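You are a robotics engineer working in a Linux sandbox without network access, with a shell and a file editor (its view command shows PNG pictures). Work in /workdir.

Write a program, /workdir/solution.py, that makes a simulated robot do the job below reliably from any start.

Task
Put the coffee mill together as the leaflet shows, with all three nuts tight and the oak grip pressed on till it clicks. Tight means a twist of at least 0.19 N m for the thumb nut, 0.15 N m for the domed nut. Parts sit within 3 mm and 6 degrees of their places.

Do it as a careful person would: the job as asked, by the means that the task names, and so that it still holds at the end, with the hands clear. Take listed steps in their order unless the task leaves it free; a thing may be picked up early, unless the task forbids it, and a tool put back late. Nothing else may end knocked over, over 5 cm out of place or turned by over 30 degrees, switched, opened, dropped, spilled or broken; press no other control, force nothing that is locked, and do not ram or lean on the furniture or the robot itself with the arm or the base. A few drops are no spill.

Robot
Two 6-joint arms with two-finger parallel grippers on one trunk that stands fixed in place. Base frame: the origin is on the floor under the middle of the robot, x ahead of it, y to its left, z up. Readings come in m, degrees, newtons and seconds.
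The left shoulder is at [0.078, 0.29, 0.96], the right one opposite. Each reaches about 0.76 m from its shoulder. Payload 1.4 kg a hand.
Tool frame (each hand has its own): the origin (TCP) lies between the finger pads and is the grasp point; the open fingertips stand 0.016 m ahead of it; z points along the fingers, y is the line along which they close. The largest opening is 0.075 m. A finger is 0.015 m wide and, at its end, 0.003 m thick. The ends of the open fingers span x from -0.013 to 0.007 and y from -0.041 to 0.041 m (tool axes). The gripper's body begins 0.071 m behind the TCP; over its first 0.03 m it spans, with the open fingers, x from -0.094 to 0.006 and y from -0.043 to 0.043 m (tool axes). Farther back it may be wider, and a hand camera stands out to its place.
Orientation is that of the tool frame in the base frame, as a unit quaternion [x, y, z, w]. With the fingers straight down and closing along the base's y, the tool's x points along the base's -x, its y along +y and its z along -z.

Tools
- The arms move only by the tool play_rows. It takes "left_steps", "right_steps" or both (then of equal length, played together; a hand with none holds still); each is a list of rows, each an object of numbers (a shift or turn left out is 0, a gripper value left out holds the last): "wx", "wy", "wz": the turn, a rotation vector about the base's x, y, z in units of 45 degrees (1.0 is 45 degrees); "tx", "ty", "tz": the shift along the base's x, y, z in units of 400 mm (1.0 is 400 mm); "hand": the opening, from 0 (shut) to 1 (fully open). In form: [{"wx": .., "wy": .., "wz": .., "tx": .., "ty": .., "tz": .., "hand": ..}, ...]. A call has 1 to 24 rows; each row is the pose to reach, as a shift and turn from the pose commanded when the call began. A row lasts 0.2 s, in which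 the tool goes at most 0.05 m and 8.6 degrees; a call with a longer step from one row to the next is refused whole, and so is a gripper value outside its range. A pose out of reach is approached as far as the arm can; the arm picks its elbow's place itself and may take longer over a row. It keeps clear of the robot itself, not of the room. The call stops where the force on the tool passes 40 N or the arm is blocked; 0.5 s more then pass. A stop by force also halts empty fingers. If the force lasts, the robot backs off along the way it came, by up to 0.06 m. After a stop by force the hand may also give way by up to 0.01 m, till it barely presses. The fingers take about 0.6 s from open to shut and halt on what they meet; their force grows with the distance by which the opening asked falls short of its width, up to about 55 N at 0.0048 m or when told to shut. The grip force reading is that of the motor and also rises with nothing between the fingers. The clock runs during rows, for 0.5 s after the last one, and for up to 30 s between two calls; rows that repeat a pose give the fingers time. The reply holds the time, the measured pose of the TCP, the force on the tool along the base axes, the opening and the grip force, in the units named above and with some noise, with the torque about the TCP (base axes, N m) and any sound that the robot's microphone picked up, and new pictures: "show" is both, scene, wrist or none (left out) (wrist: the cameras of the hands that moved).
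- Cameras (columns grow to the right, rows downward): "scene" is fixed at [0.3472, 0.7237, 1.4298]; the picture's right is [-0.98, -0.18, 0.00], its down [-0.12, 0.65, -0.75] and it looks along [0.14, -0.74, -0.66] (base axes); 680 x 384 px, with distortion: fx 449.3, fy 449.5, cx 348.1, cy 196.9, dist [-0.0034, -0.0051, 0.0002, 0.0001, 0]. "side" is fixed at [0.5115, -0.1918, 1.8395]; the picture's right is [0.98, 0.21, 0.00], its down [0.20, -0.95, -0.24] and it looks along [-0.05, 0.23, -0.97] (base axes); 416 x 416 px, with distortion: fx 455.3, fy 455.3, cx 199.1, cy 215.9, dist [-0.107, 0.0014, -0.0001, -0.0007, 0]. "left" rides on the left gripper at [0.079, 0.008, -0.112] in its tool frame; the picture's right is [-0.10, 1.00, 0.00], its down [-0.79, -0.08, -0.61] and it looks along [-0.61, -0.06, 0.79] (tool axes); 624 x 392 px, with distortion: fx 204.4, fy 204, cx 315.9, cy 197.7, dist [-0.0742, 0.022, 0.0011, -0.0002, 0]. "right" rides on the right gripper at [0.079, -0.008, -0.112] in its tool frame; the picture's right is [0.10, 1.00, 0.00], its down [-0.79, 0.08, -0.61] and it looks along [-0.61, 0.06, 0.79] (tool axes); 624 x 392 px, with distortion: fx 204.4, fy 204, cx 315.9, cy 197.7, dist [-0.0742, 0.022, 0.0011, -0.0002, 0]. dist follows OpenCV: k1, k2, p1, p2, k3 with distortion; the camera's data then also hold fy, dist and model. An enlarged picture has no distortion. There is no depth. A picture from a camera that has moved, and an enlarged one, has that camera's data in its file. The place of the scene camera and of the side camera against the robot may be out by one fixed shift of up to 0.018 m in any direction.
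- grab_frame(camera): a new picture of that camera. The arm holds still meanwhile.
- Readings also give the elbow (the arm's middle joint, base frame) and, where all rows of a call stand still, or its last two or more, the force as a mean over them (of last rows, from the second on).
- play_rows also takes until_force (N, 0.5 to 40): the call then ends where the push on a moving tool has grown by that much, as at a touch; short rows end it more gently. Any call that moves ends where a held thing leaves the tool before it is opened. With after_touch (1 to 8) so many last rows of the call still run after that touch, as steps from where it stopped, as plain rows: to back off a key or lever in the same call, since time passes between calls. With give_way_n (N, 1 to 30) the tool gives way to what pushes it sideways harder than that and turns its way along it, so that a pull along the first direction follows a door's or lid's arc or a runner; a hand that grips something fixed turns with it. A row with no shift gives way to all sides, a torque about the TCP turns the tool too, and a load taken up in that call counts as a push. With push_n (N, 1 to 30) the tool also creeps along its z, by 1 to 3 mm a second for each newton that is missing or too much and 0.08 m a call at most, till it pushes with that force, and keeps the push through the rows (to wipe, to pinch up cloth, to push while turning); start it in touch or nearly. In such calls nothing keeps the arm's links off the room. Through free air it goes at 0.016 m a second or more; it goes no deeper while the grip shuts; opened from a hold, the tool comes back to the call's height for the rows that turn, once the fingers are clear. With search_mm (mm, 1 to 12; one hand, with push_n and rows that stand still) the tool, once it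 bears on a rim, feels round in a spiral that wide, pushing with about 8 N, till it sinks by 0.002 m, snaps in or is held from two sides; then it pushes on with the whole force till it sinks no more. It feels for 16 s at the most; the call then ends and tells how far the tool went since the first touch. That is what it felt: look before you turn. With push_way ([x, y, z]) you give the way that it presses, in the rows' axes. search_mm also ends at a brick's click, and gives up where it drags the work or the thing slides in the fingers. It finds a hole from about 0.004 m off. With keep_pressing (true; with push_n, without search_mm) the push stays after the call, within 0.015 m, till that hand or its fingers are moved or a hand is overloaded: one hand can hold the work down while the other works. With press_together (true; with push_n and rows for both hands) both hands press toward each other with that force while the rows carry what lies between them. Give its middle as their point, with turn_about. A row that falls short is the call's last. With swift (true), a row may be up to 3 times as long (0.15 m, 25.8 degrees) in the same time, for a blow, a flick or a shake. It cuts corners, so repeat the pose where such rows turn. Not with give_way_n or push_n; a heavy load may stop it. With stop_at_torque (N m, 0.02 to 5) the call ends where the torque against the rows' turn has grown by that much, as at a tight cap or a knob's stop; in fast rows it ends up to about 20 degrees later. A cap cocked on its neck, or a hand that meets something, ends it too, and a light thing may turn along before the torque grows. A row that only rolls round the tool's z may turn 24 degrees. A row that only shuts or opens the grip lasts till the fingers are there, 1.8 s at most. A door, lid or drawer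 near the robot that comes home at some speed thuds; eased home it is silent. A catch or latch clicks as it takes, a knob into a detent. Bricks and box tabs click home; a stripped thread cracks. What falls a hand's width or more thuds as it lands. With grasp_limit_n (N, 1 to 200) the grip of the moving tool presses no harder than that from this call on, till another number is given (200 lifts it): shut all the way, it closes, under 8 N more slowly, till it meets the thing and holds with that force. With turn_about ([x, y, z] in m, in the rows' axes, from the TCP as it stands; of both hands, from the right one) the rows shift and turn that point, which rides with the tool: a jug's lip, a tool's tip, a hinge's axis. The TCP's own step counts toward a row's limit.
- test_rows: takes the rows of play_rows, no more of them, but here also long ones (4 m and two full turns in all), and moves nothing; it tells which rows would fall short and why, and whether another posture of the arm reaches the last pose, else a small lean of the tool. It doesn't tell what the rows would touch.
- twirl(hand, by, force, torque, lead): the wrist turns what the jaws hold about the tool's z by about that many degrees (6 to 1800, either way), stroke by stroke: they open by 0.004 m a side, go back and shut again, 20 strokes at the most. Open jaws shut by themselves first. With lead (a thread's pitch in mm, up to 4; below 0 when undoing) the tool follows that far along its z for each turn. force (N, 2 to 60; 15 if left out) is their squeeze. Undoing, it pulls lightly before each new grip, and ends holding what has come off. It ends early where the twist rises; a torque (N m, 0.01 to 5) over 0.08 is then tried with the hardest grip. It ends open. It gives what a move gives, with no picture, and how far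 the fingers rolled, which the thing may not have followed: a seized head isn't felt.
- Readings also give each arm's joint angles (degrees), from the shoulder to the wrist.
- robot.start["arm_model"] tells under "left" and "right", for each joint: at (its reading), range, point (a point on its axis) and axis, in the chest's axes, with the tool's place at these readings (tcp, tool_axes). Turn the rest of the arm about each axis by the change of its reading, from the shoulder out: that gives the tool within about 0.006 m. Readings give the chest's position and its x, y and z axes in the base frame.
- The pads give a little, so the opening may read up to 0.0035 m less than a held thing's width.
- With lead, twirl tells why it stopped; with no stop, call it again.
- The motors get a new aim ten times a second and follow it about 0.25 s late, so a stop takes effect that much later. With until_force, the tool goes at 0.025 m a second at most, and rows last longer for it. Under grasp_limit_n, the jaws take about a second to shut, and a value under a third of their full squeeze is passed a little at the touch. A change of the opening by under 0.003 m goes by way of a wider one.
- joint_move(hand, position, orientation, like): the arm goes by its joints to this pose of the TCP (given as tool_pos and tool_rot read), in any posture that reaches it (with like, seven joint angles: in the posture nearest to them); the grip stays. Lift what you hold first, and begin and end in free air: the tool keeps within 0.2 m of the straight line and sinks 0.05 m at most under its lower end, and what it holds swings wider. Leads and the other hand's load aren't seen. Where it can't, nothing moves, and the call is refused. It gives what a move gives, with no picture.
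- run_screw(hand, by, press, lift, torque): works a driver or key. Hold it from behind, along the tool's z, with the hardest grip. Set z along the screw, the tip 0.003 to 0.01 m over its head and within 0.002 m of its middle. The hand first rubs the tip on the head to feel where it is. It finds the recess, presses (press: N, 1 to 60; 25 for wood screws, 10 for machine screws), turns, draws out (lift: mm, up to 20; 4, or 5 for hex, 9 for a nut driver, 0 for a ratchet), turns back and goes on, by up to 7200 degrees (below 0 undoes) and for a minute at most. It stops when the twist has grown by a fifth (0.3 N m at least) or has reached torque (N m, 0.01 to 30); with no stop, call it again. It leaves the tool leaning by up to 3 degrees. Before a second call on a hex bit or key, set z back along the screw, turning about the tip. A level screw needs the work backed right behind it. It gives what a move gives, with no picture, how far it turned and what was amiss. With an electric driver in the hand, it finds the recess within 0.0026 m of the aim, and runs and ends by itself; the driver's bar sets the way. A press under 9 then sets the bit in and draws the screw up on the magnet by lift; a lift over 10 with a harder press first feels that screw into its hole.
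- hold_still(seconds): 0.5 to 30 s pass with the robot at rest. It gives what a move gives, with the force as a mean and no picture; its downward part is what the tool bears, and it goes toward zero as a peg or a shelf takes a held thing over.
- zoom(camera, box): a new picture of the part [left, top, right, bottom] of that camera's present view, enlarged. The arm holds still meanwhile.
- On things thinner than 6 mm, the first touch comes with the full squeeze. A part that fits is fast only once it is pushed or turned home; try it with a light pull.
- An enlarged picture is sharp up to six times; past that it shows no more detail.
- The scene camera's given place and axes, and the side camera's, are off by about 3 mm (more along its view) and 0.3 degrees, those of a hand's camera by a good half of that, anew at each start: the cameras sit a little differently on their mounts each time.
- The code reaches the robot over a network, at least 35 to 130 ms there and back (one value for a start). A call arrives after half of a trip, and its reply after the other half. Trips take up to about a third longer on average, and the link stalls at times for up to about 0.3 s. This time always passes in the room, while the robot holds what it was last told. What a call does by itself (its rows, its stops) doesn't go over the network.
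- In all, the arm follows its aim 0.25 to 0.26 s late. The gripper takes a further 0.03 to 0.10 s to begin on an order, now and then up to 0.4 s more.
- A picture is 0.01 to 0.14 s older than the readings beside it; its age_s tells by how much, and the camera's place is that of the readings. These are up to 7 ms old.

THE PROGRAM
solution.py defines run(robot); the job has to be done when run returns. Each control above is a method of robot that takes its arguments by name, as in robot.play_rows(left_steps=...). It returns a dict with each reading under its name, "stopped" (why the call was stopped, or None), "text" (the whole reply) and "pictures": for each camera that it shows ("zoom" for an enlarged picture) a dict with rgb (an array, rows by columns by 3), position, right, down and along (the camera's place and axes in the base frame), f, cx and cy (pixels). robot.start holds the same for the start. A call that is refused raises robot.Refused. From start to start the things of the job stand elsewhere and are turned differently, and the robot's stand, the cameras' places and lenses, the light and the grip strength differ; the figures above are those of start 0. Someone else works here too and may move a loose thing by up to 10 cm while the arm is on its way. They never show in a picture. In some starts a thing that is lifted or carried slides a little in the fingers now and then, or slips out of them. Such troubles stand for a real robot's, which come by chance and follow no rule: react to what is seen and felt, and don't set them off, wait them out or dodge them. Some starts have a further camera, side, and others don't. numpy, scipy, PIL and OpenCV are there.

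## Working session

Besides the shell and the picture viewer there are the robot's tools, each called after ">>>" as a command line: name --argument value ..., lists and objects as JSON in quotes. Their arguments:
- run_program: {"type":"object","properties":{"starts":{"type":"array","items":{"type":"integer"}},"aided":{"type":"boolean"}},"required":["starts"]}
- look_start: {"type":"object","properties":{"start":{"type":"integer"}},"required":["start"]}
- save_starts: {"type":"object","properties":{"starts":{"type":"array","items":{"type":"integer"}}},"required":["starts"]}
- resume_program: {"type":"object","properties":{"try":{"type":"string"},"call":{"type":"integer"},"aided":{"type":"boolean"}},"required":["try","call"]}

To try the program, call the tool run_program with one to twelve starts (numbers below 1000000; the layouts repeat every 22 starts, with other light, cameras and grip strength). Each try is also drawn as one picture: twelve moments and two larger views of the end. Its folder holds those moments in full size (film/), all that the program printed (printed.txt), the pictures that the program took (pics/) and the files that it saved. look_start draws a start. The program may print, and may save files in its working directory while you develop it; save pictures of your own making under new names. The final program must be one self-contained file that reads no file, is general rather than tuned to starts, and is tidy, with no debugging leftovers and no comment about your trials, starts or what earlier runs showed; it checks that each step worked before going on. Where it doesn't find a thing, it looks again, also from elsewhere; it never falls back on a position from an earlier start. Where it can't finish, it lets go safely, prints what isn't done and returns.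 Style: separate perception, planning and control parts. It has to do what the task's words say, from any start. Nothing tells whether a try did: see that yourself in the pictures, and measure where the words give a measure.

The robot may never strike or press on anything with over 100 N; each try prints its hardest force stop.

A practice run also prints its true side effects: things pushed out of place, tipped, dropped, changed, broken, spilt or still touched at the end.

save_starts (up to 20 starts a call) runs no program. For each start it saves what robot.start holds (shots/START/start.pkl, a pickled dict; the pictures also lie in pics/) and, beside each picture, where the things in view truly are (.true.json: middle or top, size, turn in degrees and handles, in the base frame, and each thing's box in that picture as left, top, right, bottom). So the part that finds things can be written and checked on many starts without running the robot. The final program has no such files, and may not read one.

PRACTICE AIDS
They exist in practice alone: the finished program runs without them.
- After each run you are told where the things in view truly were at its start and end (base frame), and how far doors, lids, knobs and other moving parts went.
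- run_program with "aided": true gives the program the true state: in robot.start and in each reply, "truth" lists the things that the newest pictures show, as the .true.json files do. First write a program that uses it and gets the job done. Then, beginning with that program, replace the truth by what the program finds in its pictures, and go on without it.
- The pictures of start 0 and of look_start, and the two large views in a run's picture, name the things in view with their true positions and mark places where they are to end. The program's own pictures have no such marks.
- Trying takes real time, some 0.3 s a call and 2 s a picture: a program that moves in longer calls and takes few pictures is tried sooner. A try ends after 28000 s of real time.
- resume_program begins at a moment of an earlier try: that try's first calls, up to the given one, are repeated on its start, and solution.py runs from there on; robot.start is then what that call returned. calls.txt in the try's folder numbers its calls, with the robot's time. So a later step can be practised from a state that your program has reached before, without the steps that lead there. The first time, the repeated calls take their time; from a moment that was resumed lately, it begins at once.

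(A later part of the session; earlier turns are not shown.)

```bash
cd /workdir; cat src/f_detect.py
```

```text
from e_calib import *


# ======================================================================================
# Perception: the table and what stands on it
# ======================================================================================

class Grid:
    """Square cells over a part of the table: rows run along x, columns along y."""

    def __init__(self, low, high, cell):
        self.low, self.high, self.cell = np.array(low, float), np.array(high, float), cell
        self.shape = tuple(np.ceil((np.array(high) - low) / cell).astype(int))

    def index(self, points):
        cells = np.rint((points[..., :2] - self.low) / self.cell).astype(int)
        return np.clip(cells[..., 0], 0, self.shape[0] - 1), np.clip(cells[..., 1], 0, self.shape[1] - 1)

    def place(self, row, column):
        return self.low + self.cell * np.stack([row, column], -1)

    def paint(self, image, points, value):
        """Raise the image to the value over the convex hull of the points."""
        cells = np.stack(self.index(points), -1)
        (a, b), (c, d) = cells.min(0), cells.max(0) + 1
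        mask = np.zeros((c - a, d - b), np.uint8)
        cv2.fillConvexPoly(mask, cv2.convexHull((cells - [a, b])[:, ::-1].astype(np.int32)), 1)
        np.maximum(image[a:c, b:d], value, out=image[a:c, b:d], where=mask > 0)

    def rectify(self, view, image, height):
        """An image of the view as it lies on the level plane at that height; zero outside of it."""
        K = np.array([[view.f, 0, view.centre[0]], [0, view.f, view.centre[1]], [0, 0, 1]])
        H = K @ view.pose.R.T @ np.c_[[0, self.cell, 0], [self.cell, 0, 0], [*self.low, height] - view.pose.p]
        flat = cv2.warpPerspective(image, H, self.shape[::-1], flags=cv2.INTER_LINEAR | cv2.WARP_INVERSE_MAP)
        rows, columns = np.ogrid[:self.shape[0], :self.shape[1]]
        flat[H[2, 0] * columns + H[2, 1] * rows + H[2, 2] < 0.05] = 0
        return flat


FLOOR = Grid((0.0, -0.7), (1.0, 0.8), 2 * MM)
BENCH = Grid((0.1, -0.62), (0.88, 0.62), 1.5 * MM)


def disc(radius):
    return cv2.getStructuringElement(cv2.MORPH_ELLIPSE, (2 * radius + 1,) * 2)


def tint(rgb):
    """Colour without brightness, and brightness, as logarithms."""
    r, g, b = np.moveaxis(np.log(np.maximum(rgb, 0, dtype=np.float32) + 6), -1, 0)
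    return np.stack([r - g, b - g, g], -1)


class Layers:
    """The mean of the edges that many views show, as they lie on level planes over a grid.

    An edge stays sharp only on the plane at its own height."""

    HEIGHTS = np.r_[0:60:4, LID] * MM

    def __init__(self, views, grid):
        self.grid = grid
        sums = np.zeros((len(self.HEIGHTS), *grid.shape, 3), np.float32)
        for view in views:
            self.add(view, sums)
        self.fields = {1: [layer[..., :2] / (layer[..., 2:] + 0.05) for layer in sums]}

    def add(self, view, sums):
        grid, eye, drop = self.grid, view.pose.p[:2], view.pose.p[2] - TABLE
        rays = view.rays(view.size * np.array([*product((0, 0.5, 1), repeat=2)]))
        shown = eye + drop * rays[:, :2] / np.maximum(-rays[:, 2:], 0.5)
        low, high = np.maximum(shown.min(0), grid.low - 0.1), np.minimum(shown.max(0), grid.high + 0.1)
        if (high - low).min() < 0.03:
            return
        own = Grid(low, high, grid.cell)
        free = cv2.erode(own.rectify(view, free_mask(view), TABLE), disc(2), borderValue=0) == 255
        sharp = view.f * drop / (((own.place(*np.indices(own.shape)) - eye) ** 2).sum(-1) + drop ** 2)
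        weight = (free * np.minimum(sharp / 700, 1) ** 2).astype(np.float32)[..., None]
        edges = np.dstack([edge_field(own.rectify(view, view.rgb, TABLE)) * weight, weight])
        for layer, height in zip(sums, self.HEIGHTS):
            k = drop / (drop - height)
            (a, c), (b, d) = grid.index(eye + (np.array([low, high]) - eye) / k)
            row, column = (eye + k * (grid.place(a, b) - eye) - low) / grid.cell
            if a < c and b < d:
                layer[a:c, b:d] += cv2.warpAffine(edges, np.array([[k, 0, column], [0, k, row]]), (d - b, c - a),
                                                  flags=cv2.INTER_LINEAR | cv2.WARP_INVERSE_MAP)

    def coarse(self, k):
        if k not in self.fields:
            self.fields[k] = [cv2.GaussianBlur(field, (0, 0), 0.45 * k)[::k, ::k].copy() for field in self.fields[1]]
        return self.fields[k]

    def level_edges(self, body):
        """A body's level edges as seen from all round, and the plane that each lies on."""
        found = []
        for a in np.arange(7) * 2 * np.pi / 7:
            eye = 0.17 * heading(a) + 0.3 * UP
            rows = body.contour(eye)
            found.append(rows[(np.abs(rows[:, 5]) < 0.3) & ~body.shape.hides(body.pose.local(rows[:, :3]), body.pose.local(eye))])
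        rows = np.concatenate(found)
        apart = np.abs(rows[:, 2:3] - self.HEIGHTS)
        near = apart.min(1) < 4 * MM
        return rows[near], apart.argmin(1)[near]

    def matches(self, body, turns, count):
        """The likeliest poses of a body, which is given at the origin and looks the same in so many turns."""
        rows, planes = self.level_edges(body)
        radius = np.linalg.norm(rows[:, :2], axis=1).max()
        k = 1 + int(radius / 0.04) * (turns < Kind.ROUND)
        cell, fields = k * self.grid.cell, self.coarse(k)
        half = int(radius / cell) + 2
        steps = 1 if turns == Kind.ROUND else int(2 * np.pi / turns * radius / cell / 2) + 1
        best, yaws = np.zeros((2, *fields[0].shape[:2]), np.float32)
        for yaw in np.arange(steps) / steps * 2 * np.pi / turns:
            pixels = (rows[:, :3] @ rot_z(yaw).T)[:, 1::-1] / cell + half
            twice = 2 * (np.arctan2(rows[:, 4], rows[:, 3]) + yaw)
            values = np.c_[np.cos(twice), -np.sin(twice)] * rows[:, 6:] / rows[:, 6].sum()
            score = sum(cv2.matchTemplate(fields[i], splat(pixels[planes == i], values[planes == i], (2 * half,) * 2), cv2.TM_CCORR)
                        for i in np.unique(planes) if rows[planes == i, 6].sum() > 0.04 * rows[:, 6].sum())
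            score = np.pad(score, half)
            yaws[score > best] = yaw
            np.maximum(best, score, out=best)
        peaks = np.argwhere((best == cv2.dilate(best, disc(5))) & (best > 0))
        peaks = peaks[np.argsort(-best[tuple(peaks.T)])[:count]]
        return [upright([*self.grid.place(k * row, k * column), TABLE], yaws[row, column]) @ body.pose for row, column in peaks]


def best_views(views, body, others, count):
    """The views that show a body largest and least hidden, each from another place."""
    points = body.pose(body.shape.skin[::len(body.shape.skin) // 20 + 1])
    sizes = [view.scale(body.centre) * view.inside(view.project(points), 2).mean() ** 2 for view in views]
    worth = [(sizes[i] * views[i].sees(points, others).mean() ** 2, views[i]) for i in np.argsort(sizes)[-4 * count:] if sizes[i]]
    chosen = []
    for size, view in sorted(worth, key=lambda pair: -pair[0]):
        if size > 200 and all(norm(view.pose.p - other.pose.p) > 0.01 for other in chosen):
            chosen.append(view)
    return chosen[:count]


def colour_errors(colour):
    return np.array([0.055, 0.05, 0.22]) + abs(colour[1]) * np.array([0.08, 0.15, 0])


def seen_tints(points, views, bodies):
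    tints = [np.zeros((0, 3))]
    for view in views:
        x, y = np.rint(view.project(points[view.sees(points, bodies)])).astype(int).T
        tints.append(tint(view.rgb[y, x]))
    return np.concatenate(tints)


def off_colour(points, colour, views, bodies):
    """By how many usual errors the colour at some points differs from a tint. Hidden points tell nothing."""
    tints = seen_tints(points, views, bodies)
    return norm((np.median(tints, axis=0) - colour) / colour_errors(colour)) if len(tints) > 8 else 2.5


def overlap(thing, other):
    """Whether two things would fill much of the same room."""
    small, large = sorted((thing, other), key=lambda thing: thing.shape.radius)
    points = large.pose.local(small.pose(small.shape.skin))
    corners = large.shape.corners
    within = ((points > corners.min(0) + 2 * MM) & (points < corners.max(0) - 2 * MM)).all(1)
    return within.mean() > 0.3 or norm(thing.centre - other.centre) < 8 * MM


def raise_heights(heights, bodies):
    for body in bodies:
        for solid in body.shape.solids:
            corners = body.pose(solid)
            FLOOR.paint(heights, corners, corners[:, 2].max())
    return heights


class Novelty:
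    """What the views show of a kind's colour where neither the table nor a known thing accounts for it.

    In an image for each view such pixels count 1, and those of the bare table -1."""

    GRID = Grid(BENCH.low, BENCH.high, 4 * MM)
    ATTITUDES = (ON_HEAD, ON_EDGE, ON_EDGE.T, rot_x(np.pi / 2), rot_x(-np.pi / 2))

    def __init__(self, kind, views, known, top):
        self.kind, self.known = kind, known
        self.top = cv2.erode(top.astype(np.uint8), disc(4), borderValue=0) > 0
        self.images = {view: self.image(view) for view in views}
        self.ground = cv2.erode(raise_heights(np.full(FLOOR.shape, TABLE, np.float32), known), disc(2))
        self.chance = np.random.default_rng(len(views))
        skin, bore = kind.shape.skin, np.linalg.norm(kind.shape.corners[:, :2], axis=1).min()
        self.skin = self.chance.permutation(skin[np.linalg.norm(skin[:, :2], axis=1) > bore - MM])[:70]

    def image(self, view):
        tints = tint(cv2.blur(view.rgb, (3, 3)))[..., :2]
        rays = view.rays(np.dstack(np.meshgrid(*map(np.arange, view.size))))
        free = ~silhouette(view, [CHEST, *view.riders], 4) & (rays[..., 2] < -0.45)
        over = free & self.top[FLOOR.index(view.pose.p + rays * (TABLE - view.pose.p[2]) / np.minimum(rays[..., 2:], -0.1))]
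        covers = [silhouette(view, [thing], 3) for thing in self.known]
        shown = over & ~np.any(covers, axis=0)
        if shown.sum() < 3000:
            return np.zeros(free.shape, np.float32)
        bare, own = (np.linalg.norm(tints - colour[:2], axis=-1) for colour in (np.median(tints[shown], axis=0), COLOURS[self.kind]))
        usual = np.where(over, bare, 0)
        for thing, cover in zip(self.known, covers):
            usual[cover] = np.minimum(usual[cover], np.linalg.norm(tints[cover] - COLOURS[thing.kind][:2], axis=-1) / 3)
        novel = cv2.morphologyEx((usual > own).astype(np.uint8), cv2.MORPH_OPEN, disc(1))
        return cv2.GaussianBlur(novel.astype(np.float32) - (free & (bare < np.minimum(own, 0.12))), (0, 0), 1.5)

    def seeds(self, count):
        """The middles of the spots on which most views agree."""
        grid, size = self.GRID, np.sort(np.ptp(self.kind.shape.corners, axis=0))
        levels, layers = TABLE + size[0] / 2 + np.array([0, 0.015, LID * MM]), []
        for level in levels:
            flats = np.array([grid.rectify(view, image, level) for view, image in self.images.items()])
            layer = np.maximum(flats.sum(0) / (np.abs(flats).sum(0) + 2), 0)
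            layers.append(cv2.GaussianBlur(layer, (0, 0), size[1] / 3 / grid.cell))
        best = np.max(layers, axis=0) * self.top[FLOOR.index(grid.place(*np.indices(grid.shape)))]
        peaks = np.argwhere((best == cv2.dilate(best, disc(6))) & (best > max(0.04, 0.3 * best.max())))
        return [np.array([*grid.place(row, column), levels[np.argmax(layers, axis=0)[row, column]]])
                for row, column in peaks[np.argsort(-best[tuple(peaks.T)])[:count]]]

    def support(self, points, views):
        """The mean of what the views count at the points (along the last axis but one)."""
        pixels = [view.project(points).astype(np.float32).reshape(-1, points.shape[-2], 2) for view in views]
        return np.mean([cv2.remap(self.images[view], xy, None, cv2.INTER_NEAREST).mean(1) for view, xy in zip(views, pixels)], axis=0)

    def evolve(self, seed, views, R, sway):
        """Let chance poses near an attitude, each lowered onto what lies beneath, strive for support. Returns the best."""
        shape, chance, count = self.kind.shape, self.chance, 200
        turns = Rotation.from_rotvec(np.outer(chance.uniform(0, 2 * np.pi, count), UP)) * Rotation.from_matrix(R)
        turns, places, worth = turns.as_matrix(), np.tile(seed, (count, 1)), np.full(count, -np.inf)
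        for size in np.geomspace(1, 0.07, 40):
            turned = Rotation.from_rotvec(chance.normal(0, 0.3 * size, (count, 3)) * [sway, sway, 1]).as_matrix() @ turns
            moved = places * [1, 1, 0] + chance.normal(0, (0.004 + shape.radius / 5) * size, (count, 3)) * [1, 1, 0]
            points = (self.skin - shape.centre) @ turned.transpose(0, 2, 1) + moved[:, None]
            moved[:, 2] = (self.ground[FLOOR.index(points)] - points[..., 2]).max(1)
            new = self.support(points + moved[:, None] * UP, views) - 30 * np.maximum(np.linalg.norm((moved - seed)[:, :2], axis=1) - shape.radius, 0)
            turns[new > worth], places[new > worth], worth = turned[new > worth], moved[new > worth], np.maximum(new, worth)
            order = np.argsort(worth)
            for values in (turns, places, worth):
                values[order[:20]] = values[order[-20:]]
        best = worth.argmax()
        return worth[best], Pose(places[best] - turns[best] @ shape.centre, turns[best])

    def poses(self):
        """Poses in which a thing of the kind may lie or lean at the likeliest spots."""
        kind, found, attitudes = self.kind, [], []
        for R in (*(rest.R for rest in kind.rests), *self.ATTITUDES):
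            if all(R[2] @ like.R @ other[2] < 0.98 for other in attitudes for like in kind.likes):
                attitudes.append(R)
        for seed in self.seeds(3):
            views = best_views(list(self.images), Body(kind.shape, Pose(seed - kind.shape.centre)), self.known, 6)
            bests = [self.evolve(seed, views, R, sway) for R in attitudes for sway in (0, 1) if views]
            found += [pose for worth, pose in bests if worth > max(0.1, 0.55 * max(worth for worth, _ in bests))]
            log('   novel', seed, [(round(float(worth), 2), round(pose.tilt / DEG)) for worth, pose in bests])
        return found

    def bears_out(self, thing):
        views = best_views(list(self.images), thing, self.known, 6)
        return float(self.support(thing.pose(self.skin), views)[0]) if views else 0.0


class Finder:
    """Finds parts in a set of views: the layers suggest places, the views themselves judge them.

    The doubt (mm) is that of the table's height as the views see it. Parts are expected on its top."""

    def __init__(self, views, grid, doubt, top):
        self.views, self.layers, self.doubt, self.top = views, Layers(views, grid), doubt, top

    def guesses(self, kind, known):
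        standing, *fallen = kind.rests
        if kind is SPINDLE:
            poses = [rack.pose @ hole for rack in known if rack.kind is RACK for hole in RACK_HOLES]
        else:
            poses = self.layers.matches(Body(kind.shape, standing), Kind.ROUND if kind is RING else kind.turns, 3 if kind is BOX else 12)
        if kind.shape.radius < 0.025:
            poses += self.layers.matches(Body(kind.shape, standing.moved(0.012 * UP)), kind.turns, 5)
        for rest in fallen:
            poses += self.layers.matches(Body(kind.shape, rest), 1, 5)
        return poses

    def judge(self, thing, known, play=(1.5, 1.5, 4)):
        """Fit a thing to the views, also in the turns that are easily mistaken. Returns how well it is borne out."""
        kind, shape = thing.kind, thing.shape
        near = [CHEST] + [other for other in known if norm(other.centre - thing.centre) < 0.25]
        views = best_views(self.views, thing, near, 10 if kind is BOX else 4)

        def colour_cost(pose):
            bodies = [Body(shape, pose), *near]
            cost = off_colour(pose(shape.skin[::len(shape.skin) // 150 + 1]), COLOURS[kind], views, bodies) ** 2
            return 0.015 * (cost + (off_colour(pose(FRONTS[kind]), BRASS, views, bodies) ** 2 if kind in FRONTS else 0))

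        def rated(pose):
            cov = spread([3, 3, self.doubt], np.array(play), lever=pose.p - pose(shape.centre))
            fit = Fit([Body(shape, pose)], cov, near).refine(views, 5 + int(min(play)) // 2, 3 + int(min(play)) // 4)
            return fit.merit - colour_cost(fit.pose), fit.pose

        if not views or colour_cost(thing.pose) > 0.5 + 0.5 * (kind in FRONTS):
            return 0.0
        merit, thing.pose = rated(thing.pose)
        if merit > 0.4 or kind in FRONTS:
            middle = Pose(shape.centre * (kind is CRANK))
            turns = {BOX: (0, 90, 180, 270), RING: range(0, 180, 12), CRANK: (0, 180)}.get(kind, ())
            merit, thing.pose = max([(merit, thing.pose)] + [
                rated(thing.pose @ middle @ upright((0, 0, 0), a * DEG) @ middle.inv()) for a in turns], key=lambda pair: pair[0])
        if kind is SPINDLE and thing.pose.tilt < 20 * DEG:
            return merit + 0.2
        around = np.array([thing.centre + (shape.radius + 0.012) * heading(a) for a in np.arange(0, 360, 15) * DEG])
        return merit - 0.4 * max(0.0, 0.7 - self.top[FLOOR.index(around)].mean())

    def candidates(self, kind, known):
        things = [Thing(kind, pose) for pose in self.guesses(kind, known)]
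        things = [thing for thing in things if not any(overlap(thing, other) for other in known)]
        for thing in things:
            thing.merit = self.judge(thing, known)
        return things

    def trust(self, thing):
        return thing.merit

    def find(self, kinds, known):
        """A thing for each entry of the kinds, as far as they are found. They compete for their places."""
        things = [thing for kind in dict.fromkeys(kinds) for thing in self.candidates(kind, known)]
        self.all = things
        things = [thing for thing in things if thing.merit > (0.3 if thing.shape.radius > 0.04 else 0.5)]
        places, worth, claims = [], np.zeros((len(kinds), len(things))), {}
        for thing in sorted(things, key=lambda thing: -thing.merit):
            place = next((k for k, first in enumerate(places) if overlap(thing, first)), len(places))
            if place == len(places):
                places.append(thing)
            for slot, kind in enumerate(kinds):
                if kind is thing.kind and not worth[slot, place]:
                    worth[slot, place], claims[slot, place] = self.trust(thing), thing
        return [claims[pair] for pair in zip(*linear_sum_assignment(-worth ** 2)) if pair in claims]

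    def find_all(self, kinds, known=()):
        """The same, from the large kinds to the small ones, which then know what hides them."""
        found = []
        for group in ((BOX,), (DRAWER, RACK, HOPPER), (BRIDGE, CRANK, SPINDLE), (RING, WHEEL, GRIP, NUT, COLLAR, DOME, SPRING, SPACER)):
            found += self.find([kind for kind in kinds if kind in group], [*known, *found])
        return found


class Seeker(Finder):
    """Finds parts that have gone astray in a known scene: however they lie, or in their seats."""

    def __init__(self, views, grid, scene):
        super().__init__(views, grid, 2, scene.top)
        self.scene = scene

    def leaning(self, kind, pose, known):
        thing = Thing(kind, pose)
        self.judge(thing, known, (6, 6, 6))
        thing.merit = self.judge(thing, known) - 0.04 * (kind.unrest(thing.pose) > 8 * DEG)
        return thing

    def wrong_side(self, thing, known):
        """How much speaks against the side that a bridge is thought to show: only its top has a brass bush."""
        if thing.kind is not BRIDGE:
            return 0.0
        views = best_views(self.views, thing, known, 4)
        top, under = (seen_tints(thing.pose(BUSH + z * MM * UP), views, [thing, *known])[:, 1] < BRASS[1] / 3 for z in (16.2, -0.2))
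        return max(np.mean(np.r_[~top, under, 0]) - 0.3, 0)

    def candidates(self, kind, known):
        things = super().candidates(kind, known)
        if kind in (BOX, RACK):
            return things
        novelty = Novelty(kind, self.views, known, self.top)
        things += [self.leaning(kind, pose, known) for pose in novelty.poses()]
        if len(kind.middles) and len(kind.likes) == kind.turns:
            flip = Pose(2 * kind.middles[0] * UP, ON_HEAD)
            things += [self.leaning(kind, thing.pose @ flip, known) for thing in sorted(things, key=lambda thing: -thing.merit)[:3]]
        for thing in things:
            if thing.merit > 0.2:
                thing.merit += 0.3 * min(novelty.bears_out(thing) - 0.4, 0.3) - 0.4 * self.wrong_side(thing, known)
        for pose in self.scene.vacancies(kind):
            things.append(Thing(kind, pose))
            things[-1].merit = self.judge(things[-1], known) - 0.08
        return things

    def trust(self, thing):
        return thing.merit * 0.8 ** self.scene.doubts(thing)


def table_top(views, things):
    """The cells of the floor grid on which the table's bare top shows, or a known thing stands."""
    seen, bare = np.zeros((2, *FLOOR.shape), np.float32)
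    among = np.zeros(FLOOR.shape, np.uint8)
    FLOOR.paint(among, np.array([thing.pose.p for thing in things]), 1)
    for view in views:
        hidden = (FLOOR.rectify(view, free_mask(view), TABLE) < 255).astype(np.uint8)
        for thing in things:
            rays = thing.pose(thing.shape.corners) - view.pose.p
            FLOOR.paint(hidden, view.pose.p + rays * (TABLE - view.pose.p[2]) / rays[:, 2:], 1)
        free = cv2.dilate(hidden, disc(2)) == 0
        if among[free].sum() > 2000:
            colour = tint(FLOOR.rectify(view, cv2.blur(view.rgb, (3, 3)), TABLE))
            seen += free
            bare += free & (np.abs(colour - np.median(colour[free & (among > 0)], axis=0)) < [0.11, 0.11, 0.7]).all(-1)
    top = ((bare > 0.45 * seen) | (among > seen)).astype(np.uint8)
    for thing in things:
        FLOOR.paint(top, thing.pose(thing.shape.corners), 1)
    return cv2.morphologyEx(cv2.morphologyEx(top, cv2.MORPH_CLOSE, disc(5)), cv2.MORPH_OPEN, disc(8)) > 0


def strange_heights(spots, things):
    """The heights of the chest, and of whatever else the spots show above the table."""
    heights = np.full(FLOOR.shape, TABLE, np.float32)
    spots = spots[(spots[:, 2] > TABLE + 0.015) & (spots[:, 0] > 0.3) & (spots[:, :2] < [0.99, 0.79]).all(1)]
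    for thing in things:
        corners, local = thing.shape.corners, thing.pose.local(spots)
        spots = spots[((local < corners.min(0) - 0.02) | (local > corners.max(0) + 0.02)).any(1)]
    for spot in spots:
        near = spots[np.linalg.norm(spots - spot, axis=1) < 0.04]
        if len(near) > 2:
            FLOOR.paint(heights, near, np.median(near[:, 2]))
    heights = cv2.dilate(heights, disc(4))
    FLOOR.paint(heights, CHEST.shape.corners, CHEST.shape.corners[:, 2].max())
    return heights


class Scene:
    """What is known of the table: its things, and which of them have their seats in the mill so far."""

    def __init__(self, things, top, strange):
        self.things, self.top, self.strange = [], top, strange
        self.seated, self.forgotten = {}, []
        self.adopt(things)
        self.box = self.first(BOX)

    @property
    def mill(self):
        return [self.box, *self.seated.values()]

    def first(self, kind):
        return next(thing for thing in self.things if thing.kind is kind)

    def loose(self, kind=None):
        mill = self.mill
        return [thing for thing in self.things if thing not in mill and kind in (None, thing.kind)]

    def without(self, *things):
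        return [thing for thing in self.things if thing not in things]

    def forget(self, thing):
        self.things = self.without(thing)
        self.seated = {seat: part for seat, part in self.seated.items() if part is not thing}
        self.forgotten.append(thing)

    def doubts(self, thing):
        """How often such a thing was looked for in vain at its place."""
        return sum(other.kind is thing.kind and norm(other.centre - thing.centre) < 0.008 for other in self.forgotten)

    def vacancies(self, kind):
        """The poses in which a part of this kind would rest in the next empty seat."""
        seat = next((seat for seat in SEATS if seat not in self.seated), SEATS[-1])
        turns = range(4 if kind is CRANK else 1) if seat.kind is kind else ()
        return [self.box.pose @ upright([*seat.pose.p[:2], seat.rest], k * np.pi / 2) for k in turns]

    def missing(self):
        """A kind for each part whose place is not known."""
        return [kind for kind in KINDS for _ in range(kind.count - sum(thing.kind is kind for thing in self.things))]

    def adopt(self, found):
        """Take in things that were found; of too many of a kind, the least sure ones go."""
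        for thing in found:
            thing.pose = self.resting(thing)
        ranked = sorted(self.things + found, key=lambda thing: -thing.merit)
        self.things = [thing for kind in KINDS for thing in [other for other in ranked if other.kind is kind][:kind.count]]

    @staticmethod
    def resting(thing):
        """The pose of a thing at rest: on the table, on what it was seen to stand on, or leaning as it was seen."""
        lowest = thing.pose(thing.shape.corners)[:, 2].min()
        if thing.kind is SPINDLE and thing.pose.tilt < 20 * DEG and lowest < TABLE + 0.02:
            return thing.kind.settled(thing.pose, TABLE + RACK_HOLES[0].p[2])
        if thing.kind.unrest(thing.pose) > np.clip(3 * MM / thing.shape.radius, 3 * DEG, 8 * DEG):
            return thing.pose.moved(max(TABLE - lowest, 0) * UP)
        return thing.kind.settled(thing.pose, lowest if lowest > TABLE + 7 * MM else TABLE)

    def move_mill(self, pose):
        change = pose @ self.box.pose.inv()
        for thing in self.mill:
            thing.pose = pose if thing is self.box else change @ thing.pose
```

```bash
cd /workdir; python dev/build.py; wc /workdir/final.py; cat dev/build.py
```

```text
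3123 lines; longest 150 ; unused: ['numpy']
  3122  19221 160716 /workdir/final.py
"""joins the modules into one file and strips the debug hooks"""
import ast,glob,re,sys
HOOKS={'log','trace','status','checkpoint','keep_survey','keep_views','compare'}
def hook(n):
    if isinstance(n,ast.Expr) and isinstance(n.value,ast.Call) and isinstance(n.value.func,ast.Name): return n.value.func.id in HOOKS
    if isinstance(n,ast.Assign): return ast.unparse(n.targets[0])=='self.all'
    if isinstance(n,(ast.For,ast.If)): return all(map(hook,n.body)) and not n.orelse
    return False
parts=[open('/workdir/src/header.txt').read().rstrip()]
for f in sorted(glob.glob('/workdir/src/[a-z]_*.py')):
    s=open(f).read();L=s.split('\n');drop=set()
    for n in ast.walk(ast.parse(s)):
        if hook(n) or (isinstance(n,ast.ImportFrom) and re.match('[a-z]_',n.module)): drop|=set(range(n.lineno-1,n.end_lineno))
    parts.append('\n'.join(l for i,l in enumerate(L) if i not in drop).strip('\n'))
s=parts[0]+'\n\n'+'\n\n\n'.join(parts[1:])+'\n'
ast.parse(s);out=sys.argv[1] if len(sys.argv)>1 else '/workdir/final.py';open(out,'w').write(s)
T=ast.parse(s);names=[n.id for n in ast.walk(T) if isinstance(n,ast.Name) and isinstance(n.ctx,ast.Load)]+[n.attr for n in ast.walk(T) if isinstance(n,ast.Attribute) and isinstance(n.ctx,ast.Load)]
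defs=[n.name for n in ast.walk(T) if isinstance(n,(ast.FunctionDef,ast.ClassDef))]+[n.id for n in ast.walk(T) if isinstance(n,ast.Name) and isinstance(n.ctx,ast.Store)]+[n.attr for n in ast.walk(T) if isinstance(n,ast.Attribute) and isinstance(n.ctx,ast.Store)]+[a.name for n in ast.walk(T) if isinstance(n,(ast.Import,ast.ImportFrom)) for a in n.names]
print(len(s.split('\n')),'lines; longest',max(map(len,s.split('\n'))),'; unused:',sorted({d for d in defs if d not in names and not d.startswith('_')}))
for fn in ast.walk(T):
    if isinstance(fn,ast.FunctionDef):
        ld={n.id for n in ast.walk(fn) if isinstance(n,ast.Name) and isinstance(n.ctx,ast.Load)}
        u={n.id for n in ast.walk(fn) if isinstance(n,ast.Name) and isinstance(n.ctx,ast.Store)}|{a.arg for a in fn.args.args}
        u=u-ld-{'_','self'}
        if u: print('  unused in',fn.name,u)
```

```bash
cd /workdir; cat src/h_arm.py; sed -n 1,330p src/i_skills.py
```

```text
from g_plan import *


# ======================================================================================
# Control: one arm
# ======================================================================================

class Lost(Trouble):
    """A thing is not where it was thought to be. It may have been carried on by a shift before it fell."""

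    def __init__(self, thing, shift=0):
        super().__init__(f"the {thing.kind.name} is not where it was")
        self.thing, self.way = thing, (thing.centre, thing.centre + shift)


def paces(step, pace):
    """How many rows a shift and turn take."""
    return int(max(norm(step[:3]), norm(step[3:]) / (170 * DEG)) / pace) + 1


class Arm:
    """Moves an arm and takes its pictures.

    The joints trail their aims by their friction, so each aim leads its goal in the way of travel."""

    FRICTION = np.array([0.23, 0.65, 0.35, 0.15, 0.22, 0.22]) * DEG
    WIDEST = 0.075
    SHORT = "out of reach"

    def __init__(self, robot, side):
        self.robot, self.side = robot, side
        self.calibration = Calibration(side, robot.start)
        self.model = self.calibration.arm
        self.lens = robot.start["pictures"][side]
        self.load, self.hold, self.width = None, None, 0.0
        self.read(robot.start)
        self.goal = self.aim = self.q

    def read(self, reply):
        self.reply = reply
        self.q = self.model.joints(reply)
        self.opening = reply[self.side + "_opening"]
        self.force = np.array(reply[self.side + "_force"])
        self.twist = reply[self.side + "_ft_torque"][2]
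        if self.load:
            if self.opening < 0.5 * self.width:
                status(self, 'SLIPPED')
                thing, self.load = self.load, None
                self.lose_aim()
                raise Lost(thing, (self.tool @ self.hold).p - thing.pose.p)
            self.load.pose = self.tool @ self.hold

    def call(self, name, **arguments):
        try:
            return getattr(self.robot, name)(**arguments)
        except self.robot.Refused as refusal:
            self.lose_aim()
            raise Trouble(f"the robot refused: {refusal}") from refusal

    @property
    def tool(self):
        return self.calibration.tool(self.q)

    @property
    def wanted(self):
        return self.calibration.tool(self.goal)

    def station(self, degrees):
        """Joint angles that are given for the right arm, mirrored for the left."""
        return np.array(degrees) * DEG * [self.model.sign, 1, 1, 1, self.model.sign, self.model.sign]

    def between(self, a, b, pace):
        """Joint angles from a to b, in steps no longer than the pace."""
        n = max(paces(self.model.jacobian(q) @ (b - a), pace) for q in (a, (a + b) / 2, b))
        return [a + (b - a) * k / n for k in range(1, n + 1)]

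    def play(self, path, opening=None, pace=0.045, rest=1, touching=False, **options):
        """Run through a list of joint goals. Returns why the robot stopped early, or None."""
        moving = np.ptp([self.goal, *path], axis=0) > 0.04 * DEG
        longest = 0.144 if options.get("swift") else 0.048
        aims, lead = [self.aim], np.zeros(6)
        for goal in path or [self.goal]:
            lead = np.sign(goal - self.goal) * self.FRICTION * moving
            if len(aims) == 1 and pace < 0.02:
                aims += self.between(self.aim, self.goal + lead, longest)
            for q in self.between(self.goal, goal, pace):
                aims += self.between(aims[-1], q + lead, longest)
            self.goal = goal
        aims = aims[1:] + aims[-1:] * rest
        for first in range(0, len(aims), 24):
            origin, rows = self.model.forward(self.aim), []
            for self.aim in aims[first:first + 24]:
                step = origin.step_to(self.model.forward(self.aim)) / np.repeat([0.4, 45 * DEG], 3)
                rows.append(dict(zip(("tx", "ty", "tz", "wx", "wy", "wz"), step.tolist())))
                if opening is not None:
                    rows[-1]["hand"] = float(np.clip(opening / self.WIDEST, 0, 1))
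            self.read(self.call("play_rows", **{self.side + "_steps": rows}, **options))
            stop = self.reply["stopped"] or (self.SHORT if self.SHORT in self.reply["text"] else None)
            if stop:
                status(self, 'STOP')
                if self.load:
                    self.read(self.call("hold_still", seconds=1.0))
                self.lose_aim()
                return stop
        if not touching:
            miss = self.q - self.goal
            self.aim = self.aim + np.where(np.abs(miss) > self.FRICTION, miss, 0.5 * miss * moving)
            self.goal = self.q
        return None

    def lose_aim(self):
        self.goal = self.aim = self.q

    def line(self, *poses, pace=0.04, **options):
        """Carry the tool along straight lines."""
        path, here = [], self.wanted
        for pose in poses:
            step = here.step_to(pose)
            n = paces(step, pace)
            path += [self.calibration.joints(here.nudged(step * k / n)) for k in range(1, n + 1)]
            here = pose
        if any(q is None for q in path):
            raise Trouble("the arm does not reach")
        return self.play(path, pace=1.1 * pace, **options)

    def settle(self, pose, within, pace):
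        """Go to a pose in free air, and once or twice more if the tool comes to rest off it."""
        for _ in range(3):
            self.line(pose, pace=pace)
            if norm(self.tool.p - pose.p) < within:
                return

    def wrist_step(self, point, shift, turn):
        """The change of the wrist's joints that shifts a point sideways and turns it about the upright."""
        J = (carry(point - self.tool.p) @ self.model.jacobian(self.q))[[0, 1, 5], 3:] * [[1], [1], [0.05]]
        return np.r_[0, 0, 0, np.linalg.solve(J.T @ J + 5e-5 * np.eye(3), J.T @ [*shift[:2], 0.05 * turn])]

    def nudge(self, point, shift, turn=0.0, **options):
        """Make a small move with the wrist, whose friction is least."""
        return self.play([self.goal + self.wrist_step(point, shift, turn)], **options)

    def grip(self, opening, force=200, touching=True):
        return self.play([], opening, touching=touching, grasp_limit_n=force)

    def view(self, picture):
        return View.of(picture, self.calibration.camera(self.q), gripper(self.tool, self.opening))

    def look(self, points=None, most=6.0):
        """A picture, enlarged to the points if there are any."""
        if points is None:
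            return self.view(self.call("grab_frame", camera=self.side)["pictures"][self.side])
        size = np.array(self.lens["rgb"].shape[1::-1])
        c = self.calibration.camera(self.q).local(points)
        c = np.clip(c[:, :2] / np.maximum(c[:, 2:], 0.02), -1.6, 1.6)
        square = (c ** 2).sum(1, keepdims=True)
        k1, k2 = self.lens["dist"][:2]
        pixels = np.clip(c * (1 + k1 * square + k2 * square ** 2) * self.lens["f"] + [self.lens["cx"], self.lens["cy"]], 0, size)
        box = size * np.clip((np.ptp(pixels, axis=0) / size).max(), 1 / most, 1)
        corner = np.clip((pixels.min(0) + pixels.max(0) - box) / 2, 0, size - box)
        return self.zoom([int(x) for x in (*corner, *(corner + box))])

    def zoom(self, box):
        return self.view(self.call("zoom", camera=self.side, box=box)["pictures"]["zoom"])
from h_arm import *


# ======================================================================================
# Control: skills
# ======================================================================================

def surround(bodies, margin):
    corners = np.concatenate([body.pose(body.shape.corners[::3]) for body in bodies])
    return np.concatenate([corners + way for way in margin * np.r_[np.eye(3), -np.eye(3)]])


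class Worker:
    """What the arms can do with the things of a scene. One arm works while the other is parked."""

    SURE, FAINT = 0.4, 0.26
    PECKS = np.array([(0, 0), (0, 0), (1, 0), (-0.5, 0.9), (-0.5, -0.9), (0, 0), (0, 0)]) * MM
    DRAWER_RISES, REAR = np.array([1.2, 2.2, 0.4, 3]) * MM, (0, 0.116, 0)
    SQUARE_TURNS = np.array([0, 0, 14, -14, 28, -28, 44]) * DEG

    def __init__(self, arms, scene):
        self.arms, self.scene, self.planner = arms, scene, Planner(scene, arms)

    # ---- Looking ----

    def idle(self, arm):
        return self.arms[1 - self.arms.index(arm)]

    def sight(self, arm, bodies, cov, margin, view=None):
        view = view or arm.look(surround(bodies, margin))
        fit = Fit(bodies, cov, [CHEST, *self.scene.without(*bodies)]).locate(view)
        trace(view, fit, bodies[0].kind.name)
        return fit

    def side_view(self, arm, thing):
        """A picture of a thing at the mill from the idle arm, put in place by the mill; or None."""
        other, box = self.idle(arm), self.scene.box
        goal = self.planner.lookout(other, arm)
        if np.abs(other.q - goal).max() > 8 * DEG:
            self.travel(other, goal, Arm.WIDEST)
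        lid = box.pose([(x, y, LID * MM) for x in (-0.07, 0.07) for y in (-0.07, 0.07)])
        view = other.look(np.r_[surround([thing], 0.03), lid])
        view.riders += gripper(arm.tool, arm.opening)
        fit = self.sight(other, [part for part in self.scene.mill if part is not thing], spread(4, 0.3), 0, view)
        view.move_to(box.pose @ fit.pose.inv() @ view.pose)
        return view if fit.quality > self.SURE else None

    def sight_twice(self, arm, thing, cov):
        """Fit a thing at the mill to the pictures of both arms: one alone tells its depth poorly."""
        near = arm.look(surround([thing], 0.008))
        fit = self.sight(arm, [thing], cov, 0, near)
        side = self.side_view(arm, thing)
        if side is None or fit.quality < self.SURE:
            return fit
        ray = unit(fit.pose(thing.shape.centre) - near.pose.p)
        doubt = spread(0.5, 1.5) + block_diag(np.outer(ray, ray) * (3 * MM) ** 2, np.zeros((3, 3)))
        both = Fit([Body(thing.shape, fit.pose)], doubt, fit.others).slide(side).refine([near, side], 3, 3)
        trace(side, both, 'both')
        return both if both.quality > self.SURE else fit

    def watch(self, arm, thing, slack):
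        """Look at a thing at rest, which lies within about the slack (mm) of its supposed place, unless it is hidden."""
        if thing is self.scene.box:
            return self.watch_mill(arm, slack)
        sway = 4 if thing.kind.upset(thing.pose) else 0.4
        for doubt in (slack, slack + 6):
            view = arm.look(surround([thing], 3 * doubt * MM))
            if view.sees(thing.pose(thing.shape.skin), self.scene.without(thing)).mean() < 0.25:
                return
            fit = self.sight(arm, [thing], spread([doubt, doubt, slack / 2], [sway, sway, doubt]), 0, view)
            colour = off_colour(fit.pose(thing.shape.skin), COLOURS[thing.kind], [view], [*fit.bodies, *fit.others])
            log('  colour', colour)
            if fit.quality > self.SURE + 0.1 * (doubt == slack) and colour < 6:
                thing.pose = fit.pose
                return
        if self.scene.doubts(thing) < 2:
            raise Lost(thing)

    def watch_mill(self, arm, slack, points=np.zeros((0, 3))):
        """Look at the mill, in a picture that also shows the points. Returns that view."""
        for doubt in (slack, 8, 25):
            view = arm.look(np.r_[surround(self.scene.mill, doubt * MM), points])
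            fit = self.sight(arm, [part for part in self.scene.mill if part.kind not in (CRANK, GRIP)],
                             spread(doubt, [0.4 + doubt / 12] * 2 + [doubt / 2]), 0, view)
            if fit.quality > self.SURE + 0.1:
                self.scene.move_mill(fit.pose)
                return view
        raise Lost(self.scene.box)

    def watch_load(self, arm, at_mill=False):
        """See how the load sits in the fingers; it may have slid. Returns whether it was seen."""
        thing, fits = arm.load, []
        for shift, turn in (([1.5, 1, 1.5], [1.5, 3, 1.5]), ([5, 1, 5], [3, 12, 3])):
            cov = spread(shift, turn, arm.tool.R, thing.pose.p - arm.tool.p)
            fits.append(self.sight_twice(arm, thing, cov) if at_mill else self.sight(arm, [thing], cov, 0.005 + 2 * shift[0] * MM))
            if fits[0].quality > 0.55:
                break
        fit = fits[-1] if fits[-1].quality > fits[0].quality + 0.05 else fits[0]
        if fit.quality > self.SURE:
            thing.pose, arm.hold = fit.pose, arm.tool.inv() @ fit.pose
        return fit.quality > self.SURE

    def check_load(self, arm, at_mill=False):
        if not self.watch_load(arm, at_mill):
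            raise Trouble(f"the {arm.load.kind.name} is not seen in the fingers")

    # ---- Travelling ----

    def travel(self, arm, goal, opening=None, least=None):
        load = arm.load and arm.hold(arm.load.shape.skin)
        least = least or (0.03 if arm.load else 0.06)
        for _ in range(3):
            path = route(arm, goal, max(opening or 0, arm.opening), self.planner.relief(arm.load), load, least)
            stop = arm.play(path, opening)
            status(arm, 'travel')
            if stop != Arm.SHORT:
                break
        if stop:
            raise Trouble(f"the {arm.side} arm was stopped: {stop}")

    def park(self, arm):
        goal = arm.station(PARK)
        if norm(arm.tool.p - arm.calibration.tool(goal).p) > 0.03:
            self.travel(arm, goal)

    def reach(self, arm, tool, opening=None):
        goal = arm.calibration.joints(tool)
        if goal is None:
            raise Trouble(f"the {arm.side} arm does not reach")
        self.park(self.idle(arm))
        self.travel(arm, goal, opening)

    # ---- Taking and leaving ----

    def close_on(self, move):
        """Put the fingers round a thing and shut them."""
        arm, thing, grasp = move.arm, move.thing, move.grasp
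        thing.pose = move.start
        back = standoff(thing, thing.pose @ grasp.tool)
        self.reach(arm, (thing.pose @ grasp.tool).moved(back), grasp.width + SPARE)
        self.watch(arm, thing, 4)
        if norm(move.start.step_to(thing.pose) * [1, 1, 1, 0, 0, 0.05]) > 0.01:
            raise Trouble(f"the {thing.kind.name} has moved")
        tool = thing.pose @ grasp.tool
        arm.line(tool.moved(back), tool.moved(unit(back) * max(norm(back) - 0.016, 0.012)), pace=0.015)
        self.watch(arm, thing, 1.5)
        arm.settle(thing.pose @ grasp.tool, 1.7 * MM, 0.008)
        log('  off', (arm.tool.inv() @ thing.pose @ grasp.tool).p / MM)
        hold = arm.tool.inv() @ thing.pose
        arm.grip(0, thing.kind.squeeze)
        status(arm, 'grip')
        if abs(arm.opening + 1.5 * MM - grasp.width) > max(4 * MM, 0.25 * grasp.width * grasp.rough):
            self.planner.shunned.append((arm, arm.tool))
            self.let_go(arm, thing, grasp.width + SPARE)
            raise Lost(thing)
        arm.load, arm.hold, arm.width = thing, hold, arm.opening

    def take(self, move):
        arm, thing = move.arm, move.thing
        self.close_on(move)
        arm.line(*[arm.wanted.moved(shift) for shift in self.planner.lift_off(thing)], pace=0.01)
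        status(arm, 'lift')
        self.check_load(arm)

    def let_go(self, arm, thing, opening, back=None):
        arm.load = None
        arm.grip(opening)
        arm.lose_aim()
        arm.line(arm.tool.moved(standoff(thing, arm.tool) if back is None else back), pace=0.015)

    def leave(self, move):
        """Put the load down on the table."""
        arm, thing = move.arm, move.thing
        self.reach(arm, move.end.moved(0.023 * UP) @ arm.hold.inv())
        self.watch_load(arm)
        arm.line(move.end.moved(0.004 * UP) @ arm.hold.inv(), pace=0.01)
        arm.line(move.end.moved(-0.004 * UP) @ arm.hold.inv(), pace=0.003, touching=True)
        status(arm, 'down')
        self.let_go(arm, thing, move.grasp.width + SPARE)
        thing.pose = thing.kind.settled(thing.pose)
        self.watch(arm, thing, 2)
        thing.pose = thing.kind.settled(thing.pose)

    def rake(self, move):
        """Press the shut fingertips on a thing and draw it over the table."""
        arm, thing, shift = move.arm, move.thing, move.end.p - move.start.p

        def at(up):
            return (thing.pose @ move.grasp.tool).moved(up * UP)

        self.planner.shunned.append((arm, at(0)))
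        self.reach(arm, at(0.025), 0)
        self.watch(arm, thing, 4)
        arm.line(at(0.01), pace=0.01)
        self.watch(arm, thing, 1.5)
        arm.settle(at(0.004), 1.5 * MM, 0.005)
        arm.line(at(-0.014), pace=0.004, touching=True)
        status(arm, 'pressed')
        arm.line(at(-0.014).moved(shift), pace=0.005, touching=True)
        status(arm, 'raked')
        thing.pose = thing.pose.moved((arm.tool.p - at(0).p) * [1, 1, 0])
        arm.lose_aim()
        arm.line(arm.tool.moved(0.03 * UP), pace=0.01)
        self.watch(arm, thing, 5)
        thing.pose = thing.kind.settled(thing.pose)

    def shift(self, move):
        """Bring a thing to another place on the table."""
        log('SHIFT', move.thing.kind.name, move.cost, move.arm.side, 'rake' * int(move.grasp.width == 0), move.start.p, move.end.p,
            'lean', np.arccos(-(move.start @ move.grasp.tool).R[2, 2] * 0.99999) / DEG, 'tilt', move.end.tilt / DEG)
        if move.grasp.width == 0:
            self.rake(move)
        else:
            self.take(move)
            self.leave(move)

    def free_hand(self, arm):
        """Put what the arm holds, if anything, on a free place of the table."""
        if arm.load:
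            move = self.planner.setting_down(arm)
            if not move.arm:
                raise Trouble(f"there is no room to put the {arm.load.kind.name} down")
            self.leave(move)

    def lower(self, arm):
        """Let go of what the arm holds, if anything, on whatever lies beneath it."""
        if arm.load:
            heights, skin = self.planner.relief(arm.load).heights, arm.load.pose(arm.load.shape.skin)
            arm.line(arm.tool.moved(-UP * max((skin[:, 2] - heights[FLOOR.index(skin)]).min(), 0)), pace=0.01, touching=True)
            self.let_go(arm, arm.load, arm.opening + SPARE)

    def drag(self, move):
        """Slide the box over the table."""
        arm, box = move.arm, move.thing
        if not arm:
            raise Trouble("no hand can take hold of the box")
        self.close_on(move)
        start, step = box.pose, box.pose.step_to(move.end)
        try:
            arm.line(*[start.nudged(step * share).moved(0.002 * UP) @ arm.hold.inv() for share in np.linspace(0.1, 1, 10)],
                     pace=0.012, touching=True)
            arm.line(arm.wanted.nudged(box.pose.step_to(move.end) * [1, 1, 0, 0, 0, 1]), pace=0.006, touching=True)
            status(arm, 'dragged')
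        finally:
            self.let_go(arm, box, move.grasp.width + SPARE)
            self.scene.move_mill(BOX.settled(box.pose))
        self.watch_mill(arm, 3)
        log('  box off goal', box.pose.step_to(move.end) / np.repeat([MM, DEG], 3))

    # ---- Fitting ----

    def align(self, arm, place, within, point=(0, 0, 0)):
        """Bring the load to a pose in the box's frame, minding most a point of it."""
        thing, box, mark = arm.load, self.scene.box, Pose(point)
        for _ in range(8):
            miss = (thing.pose @ mark).step_to(box.pose @ place @ mark)
            log('  miss', miss / np.repeat([MM, DEG], 3))
            if norm(miss[3:]) > 1.6 * DEG or norm(miss[:3]) > 4 * MM:
                arm.line(box.pose @ place @ arm.hold.inv(), pace=0.005)
            elif norm(miss[:2]) > within:
                arm.nudge(thing.pose(point), miss[:3], miss[5])
            else:
                return

    def sink(self, arm, depth, pace):
        arm.line(arm.wanted.moved(-self.scene.box.pose.R[:, 2] * depth), pace=pace, touching=True)

    def height(self, thing):
        return self.scene.box.pose.local(thing.pose.p)[2]

    def thread(self, arm, place, gate, seat):
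        """Pass the load's foot through an opening; where it meets the rim, look again and try beside, or turned."""
        thing, box, aligned = arm.load, self.scene.box, place.R
        for attempt, (offset, turn) in enumerate(zip(self.PECKS, self.SQUARE_TURNS)):
            if gate == SQUARE * MM:
                offset, place.R = 0, rot_z(turn) @ aligned
            above = Pose([*place.p[:2] + offset, gate + 0.003], place.R)
            arm.line(box.pose @ above @ arm.hold.inv(), pace=0.006)
            self.watch_mill(arm, 1)
            if thing.kind is GRIP:
                place.p[:2] = self.watch_pin(arm)[:2]
                above.p[:2] = place.p[:2] + offset
            if attempt:
                self.check_load(arm, at_mill=True)
            self.align(arm, above, seat.play)
            self.sink(arm, self.height(thing) - max(gate - 0.008, seat.rest - 0.003), 0.002)
            short = self.height(thing) - gate
            status(arm, f'gate {short / MM:.1f} at {(box.pose.local(thing.pose.p) - place.p)[:2] / MM}')
            if short < -min(4 * MM, 0.55 * (gate - seat.rest)):
                return
            arm.line(arm.tool.moved(0.004 * UP), pace=0.004)
        self.planner.shunned.append((arm, box.pose @ place @ arm.hold.inv()))
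        arm.line(arm.tool.moved((seat.over + 0.014 - self.height(thing)) * UP), pace=0.006)
        raise Trouble(f"the {thing.kind.name} does not go in")

    def insert(self, move, seat):
        """Thread the load through its gates and leave it where it comes to rest."""
        arm, thing, box = move.arm, move.thing, self.scene.box
        place = box.pose.inv() @ move.end
        over = Pose([*place.p[:2], seat.over + 0.014], place.R)
        self.reach(arm, box.pose @ over @ arm.hold.inv())
        self.watch_mill(arm, 3)
        self.check_load(arm, at_mill=True)
        slid, through = move.grasp.tool.step_to(arm.hold.inv()), Pose([*place.p[:2], max(seat.gates[-1] - 0.006, seat.rest + 0.002)], place.R)
        if norm(slid[:3]) > 6 * MM or norm(slid[3:]) > 8 * DEG:
            log('SLID', slid / np.repeat([MM, DEG], 3))
            if rate(arm, box.pose @ through @ arm.hold.inv(), move.grasp.width + 8 * MM, self.planner.relief(thing)) == NEVER:
                raise Trouble(f"the {thing.kind.name} has slid in the fingers")
        arm.line(box.pose @ over.moved(-0.006 * UP) @ arm.hold.inv(), pace=0.004)
        if seat.over > seat.gates[0]:
            self.align(arm, over.moved(-0.006 * UP), 1.5 * MM)
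        for gate in seat.gates:
            self.thread(arm, place, gate, seat)
        self.sink(arm, box.pose.local((arm.wanted @ arm.hold).p)[2] - seat.rest + 0.003, 0.005)
        status(arm, f'home {(self.height(thing) - seat.rest) / MM:.1f}')
        if thing.kind is GRIP:
            self.press(arm)
        self.let_go(arm, thing, move.grasp.width + 8 * MM)
        self.confirm(arm, thing, seat, place)

    def confirm(self, arm, thing, seat, place):
        """Check that a part has come to rest in its seat."""
        box, rest = self.scene.box, seat.rest
        if thing.kind is GRIP:
            place.p[:2], rest = box.pose.local(self.crank_at(self.watch_crank(arm))([PIN * MM, 0, 0]))[:2], place.p[2]
        thing.pose = box.pose @ Pose([*place.p[:2], rest], place.R)
        miss = self.inspect(arm, thing, place)
        loose = 4 * MM if thing.kind is GRIP else 1.5 * MM if seat.twist else 0
        if norm(miss[:2]) > 3 * MM + loose or not -4 * MM < miss[2] < rest - place.p[2] + 4 * MM:
            raise Trouble(f"the {thing.kind.name} is not in its place")
```

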